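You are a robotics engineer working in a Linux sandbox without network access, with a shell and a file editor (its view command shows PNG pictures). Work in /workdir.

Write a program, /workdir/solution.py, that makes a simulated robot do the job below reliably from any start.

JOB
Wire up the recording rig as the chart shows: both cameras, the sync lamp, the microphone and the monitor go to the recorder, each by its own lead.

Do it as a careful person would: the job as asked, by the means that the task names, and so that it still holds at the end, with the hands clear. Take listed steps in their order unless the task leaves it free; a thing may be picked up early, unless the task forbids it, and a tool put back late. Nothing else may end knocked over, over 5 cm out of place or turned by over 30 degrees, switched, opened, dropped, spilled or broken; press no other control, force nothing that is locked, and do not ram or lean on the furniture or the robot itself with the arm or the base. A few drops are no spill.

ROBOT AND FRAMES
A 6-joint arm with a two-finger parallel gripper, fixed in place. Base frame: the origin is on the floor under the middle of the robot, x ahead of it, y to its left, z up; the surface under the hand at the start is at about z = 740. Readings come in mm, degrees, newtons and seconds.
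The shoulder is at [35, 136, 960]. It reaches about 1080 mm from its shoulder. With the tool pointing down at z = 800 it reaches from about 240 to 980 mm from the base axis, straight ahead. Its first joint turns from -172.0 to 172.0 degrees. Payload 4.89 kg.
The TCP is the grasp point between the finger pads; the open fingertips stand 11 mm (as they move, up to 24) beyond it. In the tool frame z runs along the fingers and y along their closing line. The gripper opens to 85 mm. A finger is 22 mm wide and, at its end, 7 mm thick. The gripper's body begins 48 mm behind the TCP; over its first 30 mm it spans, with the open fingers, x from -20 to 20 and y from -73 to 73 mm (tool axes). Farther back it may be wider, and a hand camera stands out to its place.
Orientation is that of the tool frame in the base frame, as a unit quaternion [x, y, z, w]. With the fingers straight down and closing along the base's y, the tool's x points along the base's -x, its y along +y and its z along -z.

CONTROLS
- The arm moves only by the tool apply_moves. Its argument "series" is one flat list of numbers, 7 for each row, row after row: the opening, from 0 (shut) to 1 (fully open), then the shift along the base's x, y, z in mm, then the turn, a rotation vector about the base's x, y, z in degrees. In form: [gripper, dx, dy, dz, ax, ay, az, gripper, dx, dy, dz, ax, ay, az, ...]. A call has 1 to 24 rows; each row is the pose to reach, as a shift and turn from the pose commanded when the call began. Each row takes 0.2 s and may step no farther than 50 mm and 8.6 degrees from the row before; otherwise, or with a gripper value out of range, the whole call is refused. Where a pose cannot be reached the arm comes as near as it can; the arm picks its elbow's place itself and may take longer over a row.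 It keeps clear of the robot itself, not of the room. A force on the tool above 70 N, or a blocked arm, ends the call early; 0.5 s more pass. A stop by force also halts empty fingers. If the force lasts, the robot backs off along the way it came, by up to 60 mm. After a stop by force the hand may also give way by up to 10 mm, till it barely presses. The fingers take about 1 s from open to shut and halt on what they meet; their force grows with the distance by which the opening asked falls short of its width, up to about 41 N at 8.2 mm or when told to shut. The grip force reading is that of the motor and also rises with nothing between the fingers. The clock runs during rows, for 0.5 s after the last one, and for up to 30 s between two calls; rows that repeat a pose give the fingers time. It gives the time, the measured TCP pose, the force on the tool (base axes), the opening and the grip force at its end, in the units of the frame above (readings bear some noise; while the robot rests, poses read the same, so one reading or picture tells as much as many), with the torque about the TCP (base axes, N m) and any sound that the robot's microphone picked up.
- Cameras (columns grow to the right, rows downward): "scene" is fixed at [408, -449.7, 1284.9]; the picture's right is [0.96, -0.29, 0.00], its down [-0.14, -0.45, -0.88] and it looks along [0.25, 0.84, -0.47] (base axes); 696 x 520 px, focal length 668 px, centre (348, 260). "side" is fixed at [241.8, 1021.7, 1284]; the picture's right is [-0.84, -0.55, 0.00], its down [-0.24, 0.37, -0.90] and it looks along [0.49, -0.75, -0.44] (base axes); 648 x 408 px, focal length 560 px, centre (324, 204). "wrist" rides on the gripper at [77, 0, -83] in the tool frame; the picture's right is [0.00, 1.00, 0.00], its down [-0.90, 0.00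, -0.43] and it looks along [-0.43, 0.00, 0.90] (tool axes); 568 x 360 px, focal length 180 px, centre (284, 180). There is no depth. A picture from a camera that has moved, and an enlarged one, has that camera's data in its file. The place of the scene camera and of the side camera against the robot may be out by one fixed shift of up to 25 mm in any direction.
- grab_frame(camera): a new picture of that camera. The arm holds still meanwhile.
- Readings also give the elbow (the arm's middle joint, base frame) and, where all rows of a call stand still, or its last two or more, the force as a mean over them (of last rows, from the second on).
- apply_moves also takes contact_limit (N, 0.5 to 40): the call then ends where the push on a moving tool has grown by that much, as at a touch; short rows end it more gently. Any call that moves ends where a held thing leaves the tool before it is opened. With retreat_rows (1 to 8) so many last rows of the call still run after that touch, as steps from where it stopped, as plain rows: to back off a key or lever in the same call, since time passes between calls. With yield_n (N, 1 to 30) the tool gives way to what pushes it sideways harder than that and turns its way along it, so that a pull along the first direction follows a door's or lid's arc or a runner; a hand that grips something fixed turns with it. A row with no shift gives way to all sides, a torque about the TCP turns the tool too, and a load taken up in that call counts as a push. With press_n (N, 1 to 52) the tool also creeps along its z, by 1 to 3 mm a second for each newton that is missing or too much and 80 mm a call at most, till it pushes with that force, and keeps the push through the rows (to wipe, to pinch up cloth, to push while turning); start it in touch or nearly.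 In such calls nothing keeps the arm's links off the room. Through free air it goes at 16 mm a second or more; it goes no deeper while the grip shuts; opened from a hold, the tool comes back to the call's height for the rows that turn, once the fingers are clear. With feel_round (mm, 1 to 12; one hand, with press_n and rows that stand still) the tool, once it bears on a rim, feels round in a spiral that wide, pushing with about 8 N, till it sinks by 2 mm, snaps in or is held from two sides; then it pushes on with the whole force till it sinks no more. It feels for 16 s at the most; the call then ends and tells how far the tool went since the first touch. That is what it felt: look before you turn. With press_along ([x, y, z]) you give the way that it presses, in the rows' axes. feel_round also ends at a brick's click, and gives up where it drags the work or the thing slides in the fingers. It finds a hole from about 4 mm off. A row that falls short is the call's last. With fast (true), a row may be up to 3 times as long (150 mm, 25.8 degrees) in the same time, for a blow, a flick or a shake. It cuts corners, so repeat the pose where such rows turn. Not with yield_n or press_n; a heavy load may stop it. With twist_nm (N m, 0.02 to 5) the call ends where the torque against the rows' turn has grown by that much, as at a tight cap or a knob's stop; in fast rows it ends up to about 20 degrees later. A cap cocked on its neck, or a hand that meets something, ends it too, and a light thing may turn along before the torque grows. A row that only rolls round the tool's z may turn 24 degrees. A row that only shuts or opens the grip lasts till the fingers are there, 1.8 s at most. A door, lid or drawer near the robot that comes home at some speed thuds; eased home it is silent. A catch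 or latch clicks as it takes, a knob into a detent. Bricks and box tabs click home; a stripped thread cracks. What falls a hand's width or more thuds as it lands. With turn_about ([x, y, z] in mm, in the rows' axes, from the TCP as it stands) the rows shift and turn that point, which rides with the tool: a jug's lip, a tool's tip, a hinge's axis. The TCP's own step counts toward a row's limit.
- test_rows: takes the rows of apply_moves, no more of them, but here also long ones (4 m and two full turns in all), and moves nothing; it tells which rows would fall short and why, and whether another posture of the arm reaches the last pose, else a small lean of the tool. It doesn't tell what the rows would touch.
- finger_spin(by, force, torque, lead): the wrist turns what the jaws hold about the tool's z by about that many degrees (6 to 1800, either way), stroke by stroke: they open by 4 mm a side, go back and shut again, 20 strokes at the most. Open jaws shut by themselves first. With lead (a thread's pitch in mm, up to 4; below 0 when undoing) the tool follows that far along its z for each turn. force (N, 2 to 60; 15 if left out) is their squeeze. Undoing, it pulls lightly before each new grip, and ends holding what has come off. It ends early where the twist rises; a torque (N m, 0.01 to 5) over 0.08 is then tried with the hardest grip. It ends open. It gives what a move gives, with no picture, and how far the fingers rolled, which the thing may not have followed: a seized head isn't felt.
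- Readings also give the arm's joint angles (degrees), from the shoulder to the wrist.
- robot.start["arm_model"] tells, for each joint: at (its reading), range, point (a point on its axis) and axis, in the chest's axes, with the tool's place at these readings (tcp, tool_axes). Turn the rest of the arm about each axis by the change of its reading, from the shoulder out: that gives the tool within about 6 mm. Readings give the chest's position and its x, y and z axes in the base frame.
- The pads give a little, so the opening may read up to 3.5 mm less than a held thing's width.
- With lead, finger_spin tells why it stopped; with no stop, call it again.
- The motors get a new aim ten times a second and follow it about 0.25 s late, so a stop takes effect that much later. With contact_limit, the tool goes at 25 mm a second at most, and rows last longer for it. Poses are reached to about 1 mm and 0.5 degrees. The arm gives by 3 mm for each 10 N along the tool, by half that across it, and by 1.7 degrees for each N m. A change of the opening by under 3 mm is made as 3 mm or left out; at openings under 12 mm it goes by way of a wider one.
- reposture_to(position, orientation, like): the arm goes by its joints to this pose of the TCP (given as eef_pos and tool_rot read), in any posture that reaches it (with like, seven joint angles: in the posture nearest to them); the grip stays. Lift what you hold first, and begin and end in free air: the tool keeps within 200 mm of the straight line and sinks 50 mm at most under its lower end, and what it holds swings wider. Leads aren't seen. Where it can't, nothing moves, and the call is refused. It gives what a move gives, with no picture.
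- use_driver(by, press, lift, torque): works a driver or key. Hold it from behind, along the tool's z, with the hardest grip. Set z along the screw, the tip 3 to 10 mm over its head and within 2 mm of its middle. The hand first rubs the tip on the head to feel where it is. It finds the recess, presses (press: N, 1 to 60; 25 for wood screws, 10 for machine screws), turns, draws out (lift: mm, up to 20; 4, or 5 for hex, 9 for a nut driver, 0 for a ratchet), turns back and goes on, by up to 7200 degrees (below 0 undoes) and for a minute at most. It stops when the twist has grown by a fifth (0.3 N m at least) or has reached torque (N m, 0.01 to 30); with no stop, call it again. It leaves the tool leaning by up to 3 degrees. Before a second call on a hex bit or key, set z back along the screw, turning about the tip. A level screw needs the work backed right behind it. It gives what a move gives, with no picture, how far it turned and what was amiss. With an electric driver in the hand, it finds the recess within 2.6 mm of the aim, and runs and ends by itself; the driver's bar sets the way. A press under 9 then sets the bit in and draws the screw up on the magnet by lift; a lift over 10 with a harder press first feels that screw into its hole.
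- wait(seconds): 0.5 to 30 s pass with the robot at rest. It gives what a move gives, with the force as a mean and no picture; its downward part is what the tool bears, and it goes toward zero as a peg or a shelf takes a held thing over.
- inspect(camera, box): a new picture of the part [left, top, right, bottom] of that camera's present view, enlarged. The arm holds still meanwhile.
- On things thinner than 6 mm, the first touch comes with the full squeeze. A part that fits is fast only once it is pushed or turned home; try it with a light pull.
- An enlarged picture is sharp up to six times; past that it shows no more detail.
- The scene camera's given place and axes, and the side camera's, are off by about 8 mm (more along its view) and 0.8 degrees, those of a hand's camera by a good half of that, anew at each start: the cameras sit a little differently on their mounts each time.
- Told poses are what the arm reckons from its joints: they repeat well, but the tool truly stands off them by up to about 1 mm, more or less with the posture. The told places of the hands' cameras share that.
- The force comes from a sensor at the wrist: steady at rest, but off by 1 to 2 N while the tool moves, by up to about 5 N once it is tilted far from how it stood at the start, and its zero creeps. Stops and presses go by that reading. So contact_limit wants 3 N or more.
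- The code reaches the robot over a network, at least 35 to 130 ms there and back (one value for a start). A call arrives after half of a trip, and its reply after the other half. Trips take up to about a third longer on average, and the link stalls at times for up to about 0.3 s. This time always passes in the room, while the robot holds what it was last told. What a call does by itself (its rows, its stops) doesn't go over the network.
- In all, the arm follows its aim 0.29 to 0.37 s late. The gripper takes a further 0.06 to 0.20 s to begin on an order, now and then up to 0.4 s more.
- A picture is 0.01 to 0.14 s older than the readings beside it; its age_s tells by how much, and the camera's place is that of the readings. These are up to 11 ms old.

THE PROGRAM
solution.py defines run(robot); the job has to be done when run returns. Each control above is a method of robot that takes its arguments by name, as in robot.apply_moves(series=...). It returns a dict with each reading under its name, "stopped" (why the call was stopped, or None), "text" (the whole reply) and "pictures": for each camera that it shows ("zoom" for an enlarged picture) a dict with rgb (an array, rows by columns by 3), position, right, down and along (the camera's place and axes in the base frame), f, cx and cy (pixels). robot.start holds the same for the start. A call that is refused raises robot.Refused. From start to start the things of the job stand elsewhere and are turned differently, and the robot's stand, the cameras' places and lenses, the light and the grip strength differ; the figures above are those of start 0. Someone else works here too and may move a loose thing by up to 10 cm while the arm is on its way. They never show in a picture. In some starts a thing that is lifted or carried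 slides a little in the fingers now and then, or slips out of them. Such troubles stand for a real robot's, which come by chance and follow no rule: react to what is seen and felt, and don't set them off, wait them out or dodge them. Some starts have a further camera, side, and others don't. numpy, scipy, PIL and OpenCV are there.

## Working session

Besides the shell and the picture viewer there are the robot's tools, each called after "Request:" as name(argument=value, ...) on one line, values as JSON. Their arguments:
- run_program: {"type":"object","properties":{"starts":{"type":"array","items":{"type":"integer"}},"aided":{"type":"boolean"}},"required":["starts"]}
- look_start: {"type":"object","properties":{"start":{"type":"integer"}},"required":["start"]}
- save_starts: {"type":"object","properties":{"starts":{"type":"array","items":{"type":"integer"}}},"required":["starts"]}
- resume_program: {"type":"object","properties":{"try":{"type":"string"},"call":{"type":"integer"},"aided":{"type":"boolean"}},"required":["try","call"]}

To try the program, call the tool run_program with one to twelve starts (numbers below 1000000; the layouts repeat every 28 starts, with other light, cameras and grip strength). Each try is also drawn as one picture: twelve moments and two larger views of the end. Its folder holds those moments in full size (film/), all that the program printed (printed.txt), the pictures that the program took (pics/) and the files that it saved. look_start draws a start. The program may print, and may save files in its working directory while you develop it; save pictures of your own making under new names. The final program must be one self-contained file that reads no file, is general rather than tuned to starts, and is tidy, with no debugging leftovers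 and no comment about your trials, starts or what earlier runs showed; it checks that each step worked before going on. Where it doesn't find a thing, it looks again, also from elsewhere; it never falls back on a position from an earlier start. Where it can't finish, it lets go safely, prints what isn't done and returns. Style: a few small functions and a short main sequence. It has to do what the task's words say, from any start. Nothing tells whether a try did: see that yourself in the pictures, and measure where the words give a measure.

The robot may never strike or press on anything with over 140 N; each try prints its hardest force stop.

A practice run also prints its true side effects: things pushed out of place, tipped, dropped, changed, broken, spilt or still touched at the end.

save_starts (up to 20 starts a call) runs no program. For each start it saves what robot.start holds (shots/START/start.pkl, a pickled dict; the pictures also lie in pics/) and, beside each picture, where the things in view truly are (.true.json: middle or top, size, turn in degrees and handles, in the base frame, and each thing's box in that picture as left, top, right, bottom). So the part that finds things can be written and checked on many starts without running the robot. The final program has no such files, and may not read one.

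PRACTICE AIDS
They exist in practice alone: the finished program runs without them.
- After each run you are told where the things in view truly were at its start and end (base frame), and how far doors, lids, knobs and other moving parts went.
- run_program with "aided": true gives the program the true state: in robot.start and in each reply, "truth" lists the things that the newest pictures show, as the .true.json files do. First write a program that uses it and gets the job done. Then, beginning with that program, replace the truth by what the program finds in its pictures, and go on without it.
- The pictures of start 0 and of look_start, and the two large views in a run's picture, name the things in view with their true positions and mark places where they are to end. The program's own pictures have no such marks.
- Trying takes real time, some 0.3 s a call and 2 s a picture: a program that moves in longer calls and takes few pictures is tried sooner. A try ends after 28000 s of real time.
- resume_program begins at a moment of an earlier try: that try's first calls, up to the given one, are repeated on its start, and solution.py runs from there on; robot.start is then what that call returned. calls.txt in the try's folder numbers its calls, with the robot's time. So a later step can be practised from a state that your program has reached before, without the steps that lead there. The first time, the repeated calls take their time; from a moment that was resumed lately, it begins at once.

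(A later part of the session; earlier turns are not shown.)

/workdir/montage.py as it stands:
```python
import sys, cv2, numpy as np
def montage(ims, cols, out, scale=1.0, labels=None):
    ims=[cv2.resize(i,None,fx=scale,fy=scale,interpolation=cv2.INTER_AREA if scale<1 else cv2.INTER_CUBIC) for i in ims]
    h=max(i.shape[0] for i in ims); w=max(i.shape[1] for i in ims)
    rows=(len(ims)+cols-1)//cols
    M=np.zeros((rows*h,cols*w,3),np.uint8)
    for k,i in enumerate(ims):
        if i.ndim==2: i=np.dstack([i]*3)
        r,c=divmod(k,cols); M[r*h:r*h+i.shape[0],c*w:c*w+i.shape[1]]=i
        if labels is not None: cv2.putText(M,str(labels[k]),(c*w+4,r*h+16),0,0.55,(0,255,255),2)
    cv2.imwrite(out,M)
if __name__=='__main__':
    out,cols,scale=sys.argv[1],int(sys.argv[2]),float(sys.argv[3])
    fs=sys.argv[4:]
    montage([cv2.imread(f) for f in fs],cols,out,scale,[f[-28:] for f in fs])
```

```bash
cd /workdir && cat src/dev_tools.py src/none.py; ls; ls tries 2>/dev/null | tail; cat lg.py; cat t_off.py; cat t_u.py; cat off.py; cat t_v.py
```

```text
import pickle
np.set_printoptions(suppress=True, linewidth=200, precision=1)
LOG = open('log.txt', 'w')
def log(*a): print(*a, file=LOG, flush=True)
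SH = {'blue': 12.5, 'yellow': 12.5, 'orange': 14, 'red': 12, 'white': 14.5}
def true_plugs(things, colour):
    return [Pose(np.array(t['centre']) + level(t['yaw'] + 90) * SH[colour] + 0.5 * UP, facing(t['yaw'] + 90)) for t in things if t['name'] == colour + ' plug']
def ps(p): return '%s %s' % (p.place.round(1), p.turn.as_euler('ZYX', degrees=True).round(1))
COL = {'table': (110, 150, 110), 'white': (255, 255, 255), 'blue': (255, 80, 0), 'orange': (0, 140, 255), 'red': (0, 0, 220), 'yellow': (0, 240, 240)}
NS = [0]
def dump(s):
    im = np.zeros((*s.top.shape, 3), np.uint8)
    for n, m in s.maps.items(): im[m] = COL[n]
    im[~s.top] //= 3
    cv2.imwrite('map%02d.png' % NS[0], im[:, ::-1]); NS[0] += 1; return 'map%02d' % (NS[0] - 1)
import time
def rs(rig, p): return '%s %s' % (rig.local(p.place).round(1), p.turn.as_euler('ZYX', degrees=True).round(0))
def dev_offset(name): return OFFSETS.get(name, np.zeros(3))
OFFSETS = {}
def peek(hand, rig, what):
    if 'truth' not in hand.robot.start: return
    r = hand.robot.grab_frame(camera='scene')
    log('  peek', what, 'tcp', rig.local(hand.pose.place), [(t['name'], (rig.local(np.array(t['centre'])) - rig.local(hand.pose.place)).round(), t['tilt'], t['yaw']) for t in r['truth'] if 'plug' in t['name'] and t['centre'][2] > 790])
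LIMIT = 3200
class Done(Exception): pass
class Timed:
    def __init__(s, robot): s.r, s.T, s.t0, s.c0 = robot, {}, time.time(), time.process_time()
    def __getattr__(s, k):
        v = getattr(s.r, k)
        if k in ('start', 'Refused'): return v
        def f(**a):
            if time.time() - s.t0 > LIMIT: log('TIME LIMIT'); raise Done
            t = time.time(); r = v(**a); e = s.T.setdefault(k, [0, 0]); e[0] += 1; e[1] += time.time() - t
            t = r.get('text', '')
            for part in t.split('\n'):
                if (part.startswith('heard') and part.strip() != 'heard: snap') or 'left the tool' in part: log('  EVENT', r.get('t'), r.get('eef_pos'), part[:140])
            return r
        return f
    def report(s): log('TIME real', round(time.time() - s.t0), 'cpu', round(time.process_time() - s.c0), {k: (n, round(t)) for k, (n, t) in s.T.items()})
main_run = run
def run(robot):
    try: main_run(robot)
    except Done: pass
arm.py
ba.py
base.py
calib.py
dev.py
ed.py
final.py
geo.py
lg.py
lg.sh
lib.py
lib0.py
log.txt
mk.sh
montage.py
off.py
pics
reach.py
rigs.pkl
rigs.py
runs
shots
solution.py
src
src_v2
src_v3
src_v4
start0
t_cov.py
t_drag.py
t_ext.py
t_fit.py
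t_held.py
t_j.py
t_lay.py
t_like.py
t_off.py
t_r.py
t_reach.py
t_refit.py
t_stop.py
t_u.py
t_v.py
t_w.py
tidy.py
v
v.png
v1.png
v2.png
import sys,re
run=sys.argv[1]; a=int(sys.argv[2]) if len(sys.argv)>2 else 0; b=int(sys.argv[3]) if len(sys.argv)>3 else 9999
out=[]
for l in open(f'runs/{run}/log.txt'):
    l=re.sub(r' +',' ',l.rstrip()).replace('[ ','[').replace(' ]',']').replace('-0.','0.').replace('. ',' ').replace('.]',']')
    k=l.split()[0] if l.split() else ''
    if k=='peek':
        m=re.findall(r'array\(\[([^\]]*)\]\), (\d+), ([-\d.]+)',l); m=[x for x in m if float(x[0].split(',')[2])<-100]
        l=' hang '+(m[0][0].replace('.','').replace(',','') if m else '?')
    if k=='push' and l.endswith('S') : l=' push..'+' '.join(l.split()[-2:])
    if k=='STOP' or k=='REPOSTURE': l=l[:60]+' '+' '.join(p for p in l.split('|')[1:] if not re.match(r' (tool_rot|torque|mean force|grip_w|grasp_f|elbow|chest|truth|joint a|joints a|stopped in row .: the force)',p))[:260]
    if k=='feel': l=l[:40]
    if k=="free": l=l.replace("'","")
    if k=="FAILED": l=re.sub(r"stopped in row.*?(?=\[)","G ",l)
    if k=="free" and l.endswith("[] {}"): continue
    if k=="seen" and float(l.split("[")[0].split()[-1])>0.6: l=" ok"+l.split("[")[1].split()[0]; k="held"
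    if k in('refit','grip','hang','peek','draped','held','push') and out: out[-1]+=' |'+l
    else: out.append(l)
for o in out[a:b]: print(o)
from off import *
import lib
for r in ('016_start22','017_start16','017_start10','017_start1','017_start0','017_start12'):
    m,rig=setup('runs/'+r); print(r,rig.origin,round(rig.heading,1))
    def show(g): return None if g is None else round(angles(Pose(np.array([600.,0,800]),g.turn))[1])
    for lane in LANES:
        t=within_reach(rig.point(-260,lane,70),attitude(rig.heading+8,30)); t=Pose(t.place-44*UP,t.turn)
        plug=join(t,inverse(grasp_of(30,6)))
        print('  lane',lane,rig.local(plug.place),rig.room_for(t),{n[:7]:(show(g:=choose_grasp(rig,plug,n)), g and least_skew(rig,n,g)) for n in ('white camera','microphone','sync lamp')},
              [show(choose_grasp(rig,Pose(plug.place,facing(h)),'white camera')) for h in (-20,-10,0,20,30)])
    for o,l,h in ((90,42,-86),(63,122,-113),(100,-162,113),(190,-400,-77),(190,90,-80),(190,90,-130),(190,90,-30)):
        plug=Pose(rig.point(o,l,6.5),facing(h)); print('  ',(o,l,h),[show(choose_grasp(rig,plug,n)) for n in (None,'CAM 2','black camera','CAM 1','white camera')],end='')
    print()
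    for l in (-500,-300,0,300):
        print('   top',l,[rig.local(within_reach(rig.point(170,l,612),attitude(rig.heading+h,ln)).place).round() for h,ln in ((15,50),(90,50),(90,68))],end='')
    print('\n   mid',rig.local(within_reach(rig.point(-60,-445,290),attitude(8,30)).place))
from off import *
import lib
for r in ('018_start16','018_start22','018_start1','018_start10'):
    m,rig=setup('runs/'+r)
    rig.filled=set(SOCKETS)-{'PHONES'}
    row=[]
    for n in list(rig.filled):
        rig.filled.remove(n); g=best_grasps(rig,n); row.append((n,len(g),round(angles(Pose(np.array([600.,0,800]),g[0].turn))[1]),least_skew(rig,n,g[0]))); rig.filled.add(n)
    print(r,row)
import glob,sys,json,os,pickle,builtins
builtins.log=lambda *a:None
from lib import *
from montage import montage
import geo
np.set_printoptions(suppress=True, linewidth=200, precision=1)
def ps(p): return '%s %s' % (p.place.round(1), p.turn.as_euler('ZYX', degrees=True).round(1))
builtins.ps=ps
L={l.colour:l for l in CHART}
def allzooms(run):
    return sorted(glob.glob(run+'/pics/*zoom.png'),key=lambda f:int(f.split('/')[-1].split('_')[0]))
def zooms(run,z): return [f for f in allzooms(run) if abs(json.load(open(f[:-3]+'json'))['f']/180-z)<0.1]
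class Fake:
    def __init__(s,run): s.Z=allzooms(run); s.mount=np.zeros(6)
    def go(s,*a,**k): return True
    travel=move=go
    def look(s,*a): return View(geo.load(s.Z.pop(0)),s.mount)
def setup(run):
    f=run+'/cal.pkl'
    if not os.path.exists(f):
        h=Fake(run); rig=find_rig(h); pickle.dump((h.mount,rig.origin,rig.heading),open(f,'wb'))
    m,o,hd=pickle.load(open(f,'rb')); return m,Rig(o,hd)
def tool_of(v):
    R=Rot.from_matrix(np.column_stack([[0,1,0],[-0.903,0,-0.43],[-0.43,0,0.903]]))
    return join(v.told,inverse(Pose(CAMERA,R)))
def draw(v,lead,p,like=False):
    im=v.rgb[:,:,::-1].copy()
    if like: im=cv2.cvtColor(np.clip(likeness(v,lead.colour)*150,0,255).astype(np.uint8),cv2.COLOR_GRAY2BGR)
    for part in plug_parts(lead.kind):
        pts,n=outline(v,part,p)
        for q in v.pixel(p.place+p.turn.apply(pts)): cv2.circle(im,(int(q[0]),int(q[1])),1,(255,0,255),-1)
    return im
from off import *
run=sys.argv[1]; ns=[int(a) for a in sys.argv[3:]]
calls=[l.split() for l in open('runs/'+run+'/calls.txt')]
insp=[int(c[0]) for c in calls if c[-1]=='inspect']
Z=allzooms('runs/'+run)
print(len(insp),len(Z))
ims=[cv2.imread(Z[insp.index(n)]) for n in ns]
montage(ims,3,'/workdir/v.png',float(sys.argv[2]),ns)
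```

```bash
cd /workdir && python3 lg.py 020_start31 | cut -c1-230 | head -90; echo ======; python3 lg.py 020_start47 | cut -c1-230 | head -70
```

```text
rig [751.1 320.5 740] 0.1 slack 49
 free [blue, orange] {b/r: 23, o/w: 88, w/o: 22, w/y: 8}
blue PARK ['white camera', 'CAM 1'] t 59.1 map00
 look 0.83 [74.8 -47.7 6.5] [93 0 0] | refit 0.7 [75.2 -47.8 6.7] [93 1 -1]
 STOP [677.3 249.3 766.6] [-86.7 30 -180] t: 80.3 | eef_pos:  eef_pos: [677.3, 248.8, 771.8]   force: [0.4, 0.6, 1.5] 
 FAILED something lies under the fingers G [73.7 -71.8 31.8]
 seen white camera 0.0 [0 0 0]
 seen white camera 0.0 [0 0 0]
 seen white camera 0.0 [0 0 0]
 seen CAM 1 0.0 [0 0 0]
 seen CAM 1 0.0 [0 0 0]
 seen CAM 1 0.0 [0 0 0]
 free [blue, orange, yellow] {b/r: 19, o/w: 75, w/o: 23, w/y: 1}
blue PARK ['white camera', 'CAM 1'] t 112.3 map01
 look 0.82 [107 -58.4 6.5] [96 0 0] | refit 0.72 [107.3 -58.5 6.4] [96 1 -1]
 STOP [646.3 238.7 766.4] [-83.8 30 -180] t: 134.0 | eef_pos  eef_pos: [646.3, 238.4, 771.9]   force: [0.3, 0.8, 1.2] 
 FAILED something lies under the fingers G [104.7 -82.3 31.9]
 seen white camera 0.0 [0 0 0]
 seen white camera 0.0 [0 0 0]
 seen white camera 0.0 [0 0 0]
 seen CAM 1 0.0 [0 0 0]
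 seen CAM 1 0.0 [0 0 0]
 seen CAM 1 0.0 [0 0 0]
 free [blue, orange, yellow] {b/r: 28, o/w: 77, w/o: 23}
blue PARK ['white camera', 'CAM 1'] t 165.7 map02
 cord at [62.3 -138 5] 100 | draped at [201 -189 0]
 free [blue, orange, red, yellow] {b/r: 41, o/w: 87, r/b: 41, w/b: 2, w/o: 24}
red PARK ['microphone', 'MIC'] t 250.2 map03
 look 0.73 [159.4 -6.3 6.5] [108 0 0] | refit 0.71 [159.7 -6.6 6.5] [108 0 0] | grip 0.2 12.8 43.0 | draped at [265 -500 0]
 free [blue, orange, yellow] {o/w: 82, w/o: 19}
yellow ['black camera', 'CAM 2'] t 357.2 map04
 look 0.83 [99.2 159.7 6.5] [-114 0 0] | refit 0.67 [99.1 159.5 6.8] [-114 0 1] | grip 0.1 16.0 42.8 | draped at [190 -405 0] | held 0.58 [1 0.1 0.1] [0.2 0.3 0.1] 16.0 | push..4.3:14(2) 0.4:9(1)S
 free [yellow] {o/w: 76, w/o: 21, w/y: 4}
yellow ['black camera'] t 496.1 map05
 look 0.8 [164.9 -389.9 6.5] [-67 0 0] | refit 0.64 [164.6 -389.9 6.4] [-67 -1 1] | grip 0.3 16.0 42.7 | held 0.46 [1.3 0.4 0.5] [0 -3.8 0.1] 16.0 | push 11.0:4(1) 10.0:5(3) 8.7:6(3) 6.8:5(3) 6.7:8(2) 6.6:11(2) 6.2:15(2) 5.3:19(2)
 behind 0 8.0 | push..11.3:11(1) 7.0:6(0)S | ok0.1
 free [blue, orange] {o/w: 72, w/b: 1, w/o: 19}
blue PARK ['white camera', 'CAM 1'] t 610.8 map06
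 cord at [8.9 -537.1 5] 176 | draped at [150 -419 0]
 free [blue, orange] {o/w: 84, w/b: 2, w/o: 28}
blue PARK ['white camera', 'CAM 1'] t 695.1 map07
 look 0.74 [196.6 -304 6.5] [-176 0 0] | refit 0.69 [197.7 -303.9 6.9] [-176 2 0] | grip 0.6 16.0 42.8 | draped at [265 -500 0]
 free [orange] {o/w: 71, w/o: 19}
orange PARK ['sync lamp', 'SYNC'] t 805.8 map08
 look 0.83 [287 149.4 6.5] [-99 0 0] | refit 0.72 [286.9 149.4 6.5] [-98 0 0] | grip 2.8 12.8 42.8 | draped at [265 -500 0]
 free [white] {}
white ['monitor', 'SCREEN'] t 914.7 map09
 look 0.81 [206.6 37.8 6.5] [-89 0 0] | refit 0.78 [206.9 37.9 7] [-89 0 0] | grip 0.2 20.0 42.1 | draped at [190 -359 0] | held 0.56 [1.4 1 0.2] [0.7 -1.9 0] 20.0 | push..3.2:15(2) 0.3:9(1)S
 free [white] {}
white ['monitor'] t 1039.4 map10
 look 0.83 [179.9 -342.9 6.5] [-61 0 0] | refit 0.78 [179.7 -343 6.7] [-61 0 0] | grip 0.6 20.0 43.0 | held 0.65 [1.7 1 0.1] [0.3 0 0] 20.0 | push..2.8:14(2) 0.5:8(1)S
orange ['sync lamp', 'SYNC'] t 1117.6 map11
 look 0.82 [-281.7 -478.2 6.5] [4 0 0] | refit 0.73 [-281.7 -477.6 6.4] [4 0 0] | grip 0.7 12.8 43.0 | draped at [190 0 0] | held 0.6 [0.8 0.4 0.3] [0.8 -2 0] 12.8 | push..2.2:15(1) -1.5:10(1)S
 free [orange] {}
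orange ['SYNC'] t 1259.2 map12
 look 0.83 [273.5 -75.1 6.5] [-100 0 0] | refit 0.72 [273.3 -75.2 6.5] [-100 -2 0] | grip 0.4 12.8 42.6 | held 0.56 [1.9 0.2 0.3] [0.5 0.8 0] 12.8 | push..3.2:15(2) 0.5:8(1)S
blue ['white camera', 'CAM 1'] t 1342.2 map13
 look 0.74 [238.4 -494.4 6.5] [174 0 0] | refit 0.69 [239.2 -494.4 7.1] [174 1 0]
 STOP [534.5 -175.7 767.1] [-5.6 30 -180] t: 1364.7 | eef_po  eef_pos: [534.4, -175.5, 778.7]   force: [-1.2, 0.2, 1.8] 
 FAILED something lies under the fingers G [215.8 -496.4 38.7]
 seen white camera 0.0 [0 0 0]
 seen white camera 0.0 [0 0 0]
 seen white camera 0.0 [0 0 0]
 seen CAM 1 0.0 [0 0 0]
 seen CAM 1 0.0 [0 0 0]
 seen CAM 1 0.0 [0 0 0]
blue ['white camera', 'CAM 1'] t 1399.3 map14
 look 0.75 [-283.3 -536.1 6.5] [5 0 0] | refit 0.65 [-282.7 -535.6 5.8] [4 12 -1]
 STOP [1009.4 -217.1 765.7] [-176.5 30 -180] t: 1415.8 | eef  eef_pos: [1009.6, -217.8, 769.7]   force: [-1.5, 0.2, 0.2] 
 FAILED something lies under the fingers G [-259.4 -537.8 29.7]
 seen white camera 0.0 [0 0 0]
 seen white camera 0.0 [0 0 0]
 seen white camera 0.0 [0 0 0]
 seen CAM 1 0.0 [0 0 0]
 seen CAM 1 0.0 [0 0 0]
 seen CAM 1 0.0 [0 0 0]
blue ['white camera', 'CAM 1'] t 1450.9 map15
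 cord at [-196.3 -553.6 5] -162 | draped at [150 -442 0]
 EVENT 1530.3 [819.6, -179.8, 1050.9] heard: thud
 free [blue] {}
blue ['white camera', 'CAM 1'] t 1539.3 map16
 look 0.73 [247.2 -499.2 6.5] [-171 0 0] | refit 0.66 [248.3 -499.1 7] [-171 2 1]
 STOP [525.2 -174.6 767] [8.8 30 180] t: 1563.6 | eef_pos: [  eef_pos: [525.1, -175.4, 779.0]   force: [-1.2, 0.2, 1.5] 
 FAILED something lies under the fingers G [225.1 -496.3 39]
 seen white camera 0.0 [0 0 0]
 seen white camera 0.0 [0 0 0]
 seen white camera 0.0 [0 0 0]
 seen CAM 1 0.0 [0 0 0]
 seen CAM 1 0.0 [0 0 0]
 seen CAM 1 0.0 [0 0 0]
======
rig [699.9 320.9 740] 0.1 slack 79
 free [blue, orange, red, white, yellow] {o/w: 49, w/b: 1, w/o: 40}
red PARK ['microphone', 'MIC'] t 57.7 map00
 look 0.83 [86.6 -6.2 6.5] [113 0 0] | refit 0.74 [86.8 -6.2 7.3] [113 -1 -4] | grip 0.6 12.9 42.5 | draped at [265 -500 0]
 free [blue, orange, yellow] {o/w: 48, w/o: 23}
blue PARK ['white camera', 'CAM 1'] t 162.8 map01
 look 0.83 [75.4 -165.9 6.5] [119 0 0] | refit 0.77 [75.8 -165.5 6.9] [119 0 0] | grip 0.2 16.0 42.7 | draped at [265 -500 0]
 free [orange, yellow] {o/w: 45, w/o: 29}
yellow ['black camera', 'CAM 2'] t 267.9 map02
 look 0.82 [38.3 193.3 6.5] [-62 0 0] | refit 0.64 [38.7 193.5 6.7] [-62 -1 0] | grip 0.1 16.0 43.5 | draped at [190 -405 0] | held 0.53 [0.1 0.9 0.2] [0.1 0.3 0.1] 16.0 | push..4.9:14(1) 0.8:8(0)S
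 free [yellow] {o/w: 42, w/o: 37}
yellow ['black camera'] t 395.9 map03
 look 0.82 [188.2 -377.2 6.5] [-73 0 0] | refit 0.67 [188.5 -377.2 6.4] [-73 0 0] | grip 0.0 16.0 43.2 | held 0.52 [0.1 0.4 0.6] [-1.6 0 0] 16.0 | push..5.4:12(2) 2.0:8(1)S
 free [orange] {o/w: 46, w/o: 27}
orange PARK ['sync lamp', 'SYNC'] t 474.9 map04
 look 0.83 [210.3 -32 6.5] [-112 0 0] | refit 0.71 [210.6 -31.4 6.9] [-112 0 0] | grip 2.7 12.9 42.8 | draped at [265 -500 0]
 free [white] {}
white ['monitor', 'SCREEN'] t 578.2 map05
 look 0.82 [165.4 71 6.5] [-69 0 0] | refit 0.78 [165.7 70.9 6.7] [-69 0 1] | grip 0.5 20.1 42.7 | draped at [194 -363 0] | held 0.56 [0.2 0.6 0.4] [0.9 0.1 0.1] 20.1 | push..4.4:14(1) 1.2:8(1)S
 free [white] {}
white ['monitor'] t 702.6 map06
 look 0.81 [191.8 -349.6 6.5] [-61 0 0] | refit 0.77 [191.8 -349.7 6.5] [-60 0 0] | grip 0.1 20.1 43.1 | held 0.53 [0.5 0.5 0.6] [-1 0 0] 20.1 | push..3.2:15(3) 0.3:8(1)S
orange ['sync lamp', 'SYNC'] t 779.5 map07
 look 0.81 [-286.1 -478.4 6.5] [8 0 0] | refit 0.72 [-286.3 -478.3 6.3] [8 -1 0]
 STOP [963.6 -160.3 766.3] [-171.8 30 -180] t: 801.5 | eef_p  eef_pos: [963.5, -160.2, 770.9]   force: [0.3, 0.1, -1.4] 
 FAILED something lies under the fingers G [-262.8 -481.5 30.9]
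 seen sync lamp 0.0 [0 0 0]
 seen sync lamp 0.0 [0 0 0]
 seen sync lamp 0.0 [0 0 0]
 seen SYNC 0.0 [0 0 0]
 seen SYNC 0.0 [0 0 0]
 seen SYNC 0.0 [0 0 0]
orange ['sync lamp', 'SYNC'] t 835.9 map08
 look 0.79 [260.8 -496 6.5] [-177 0 0] | refit 0.55 [261.9 -496 6.5] [-177 10 0]
 STOP [462.4 -174.4 766.5] [2.7 30 180] t: 857.4 | eef_pos:   eef_pos: [462.6, -174.8, 779.1]   force: [0.9, -1.6, 2.1] 
 FAILED something lies under the fingers G [238.1 -495.3 39.1]
 seen sync lamp 0.0 [0 0 0]
 seen sync lamp 0.0 [0 0 0]
 seen sync lamp 0.0 [0 0 0]
 seen SYNC 0.0 [0 0 0]
 seen SYNC 0.0 [0 0 0]
 seen SYNC 0.0 [0 0 0]
orange ['sync lamp', 'SYNC'] t 891.6 map09
 cord at [170.4 -490.4 5] -165 | draped at [182 -405 0]
 free [orange] {}
orange ['sync lamp', 'SYNC'] t 962.1 map10
 look 0.79 [146.6 -174.2 6.5] [164 0 0] | refit 0.51 [147 -173.8 6.4] [161 30 -1] | grip 0.4 12.9 42.2 | draped at [190 0 0] | held 0.25 [0 3.1 1.8] [14.4 6.8 0.9] 12.9
 FAILED the plug is not in the fingers None [48.6 290.3 62.1]
 EVENT 1064.0 [549.3, 610.6, 960.0] heard: thud, thud
 seen sync lamp 0.0 [0 0 0]
 seen sync lamp 0.0 [0 0 0]
 seen sync lamp 0.0 [0 0 0]
 seen SYNC 0.0 [0 0 0]
 seen SYNC 0.0 [0 0 0]
 seen SYNC 0.0 [0 0 0]
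 free [orange] {}
orange ['sync lamp', 'SYNC'] t 1087.5 map11
 FAILED the orange lead is not to be got at None [-69.9 -499.2 310.4]
 seen sync lamp 0.0 [0 0 0]
 seen sync lamp 0.0 [0 0 0]
 seen sync lamp 0.0 [0 0 0]
 seen SYNC 0.0 [0 0 0]
 seen SYNC 0.0 [0 0 0]
 seen SYNC 0.0 [0 0 0]
 free [orange] {}
orange ['sync lamp', 'SYNC'] t 1120.5 map12
 FAILED the orange lead is not to be got at None [-69.2 -499.1 310]
 seen sync lamp 0.0 [0 0 0]
 seen sync lamp 0.0 [0 0 0]
 seen sync lamp 0.0 [0 0 0]
```

```bash
cd /workdir && python3 - <<'E'
from montage import montage
import cv2
ims=[cv2.imread(f'runs/020_start{s}/map{n:02d}.png') for s,n in ((31,0),(31,13),(47,7),(47,10),(41,8),(30,6))]
montage(ims,2,'/workdir/v.png',0.7,['31-0','31-13','47-7','47-10','41-8','30-6'])
E
for s in 30 32 33 34 36 37 39 41 43 48; do echo == $s; grep -E "FAILED|EVENT|unplugged|cord at|TIME|feel|behind" runs/020_start$s/log.txt | cut -c1-100 | sort | uniq -c | sort -rn | head -8; done
```

```text
== 30
      2   unplugged SCREEN 20.1 True
      1 TIME real 2122 cpu 76 {'apply_moves': (721, 1906), 'inspect': (154, 127)}
      1   feel False 8.7 [-6.6  0.1  0.2] t: 1353.0 | eef_pos: [664.9, 392.9, 809.8] | tool_rot: [-0.004, 0.
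      1   feel False 10.5 [-6.6 -0.1  0.5] t: 1307.3 | eef_pos: [662.0, 393.6, 804.4] | tool_rot: [-0.004, 0
      1   EVENT 1654.9 [644.4, 301.6, 801.9] heard: pop
      1   EVENT 1530.8 [644.8, 300.3, 801.6] heard: pop
      1   EVENT 1269.2 [564.6, 394.0, 862.7] heard: pop
== 32
      1 TIME real 1608 cpu 68 {'apply_moves': (569, 1411), 'inspect': (128, 108)}
      1   FAILED something lies under the fingers stopped in row 1: the force on the tool changed by as much
== 33
      1 TIME real 1512 cpu 59 {'apply_moves': (520, 1336), 'inspect': (110, 94)}
== 34
      1 TIME real 1428 cpu 62 {'apply_moves': (540, 1244), 'inspect': (122, 102)}
      1   FAILED something lies under the fingers stopped in row 2: the force on the tool changed by as much
== 36
      1 TIME real 1680 cpu 63 {'apply_moves': (576, 1503), 'inspect': (123, 103)}
== 37
      1 TIME real 1649 cpu 62 {'apply_moves': (547, 1462), 'inspect': (117, 107)}
== 39
      1 TIME real 1425 cpu 58 {'apply_moves': (515, 1256), 'inspect': (110, 94)}
== 41
      8   unplugged SCREEN 19.9 True
      1 TIME real 2539 cpu 88 {'apply_moves': (857, 2291), 'inspect': (176, 148)}
      1   EVENT 892.4 [595.1, 301.5, 802.0] heard: pop
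      1   EVENT 764.4 [595.5, 300.8, 801.9] heard: pop
      1   EVENT 631.5 [595.1, 302.1, 801.2] heard: pop
      1   EVENT 1540.9 [595.9, 302.2, 802.0] heard: pop
      1   EVENT 1408.8 [595.5, 302.3, 802.0] heard: pop
      1   EVENT 1279.5 [595.4, 301.4, 801.5] heard: pop
== 43
      1 TIME real 1437 cpu 62 {'apply_moves': (536, 1255), 'inspect': (122, 103)}
      1   FAILED something lies under the fingers stopped in row 1: the force on the tool changed by as much
== 48
      1 TIME real 1539 cpu 58 {'apply_moves': (514, 1362), 'inspect': (110, 98)}
```

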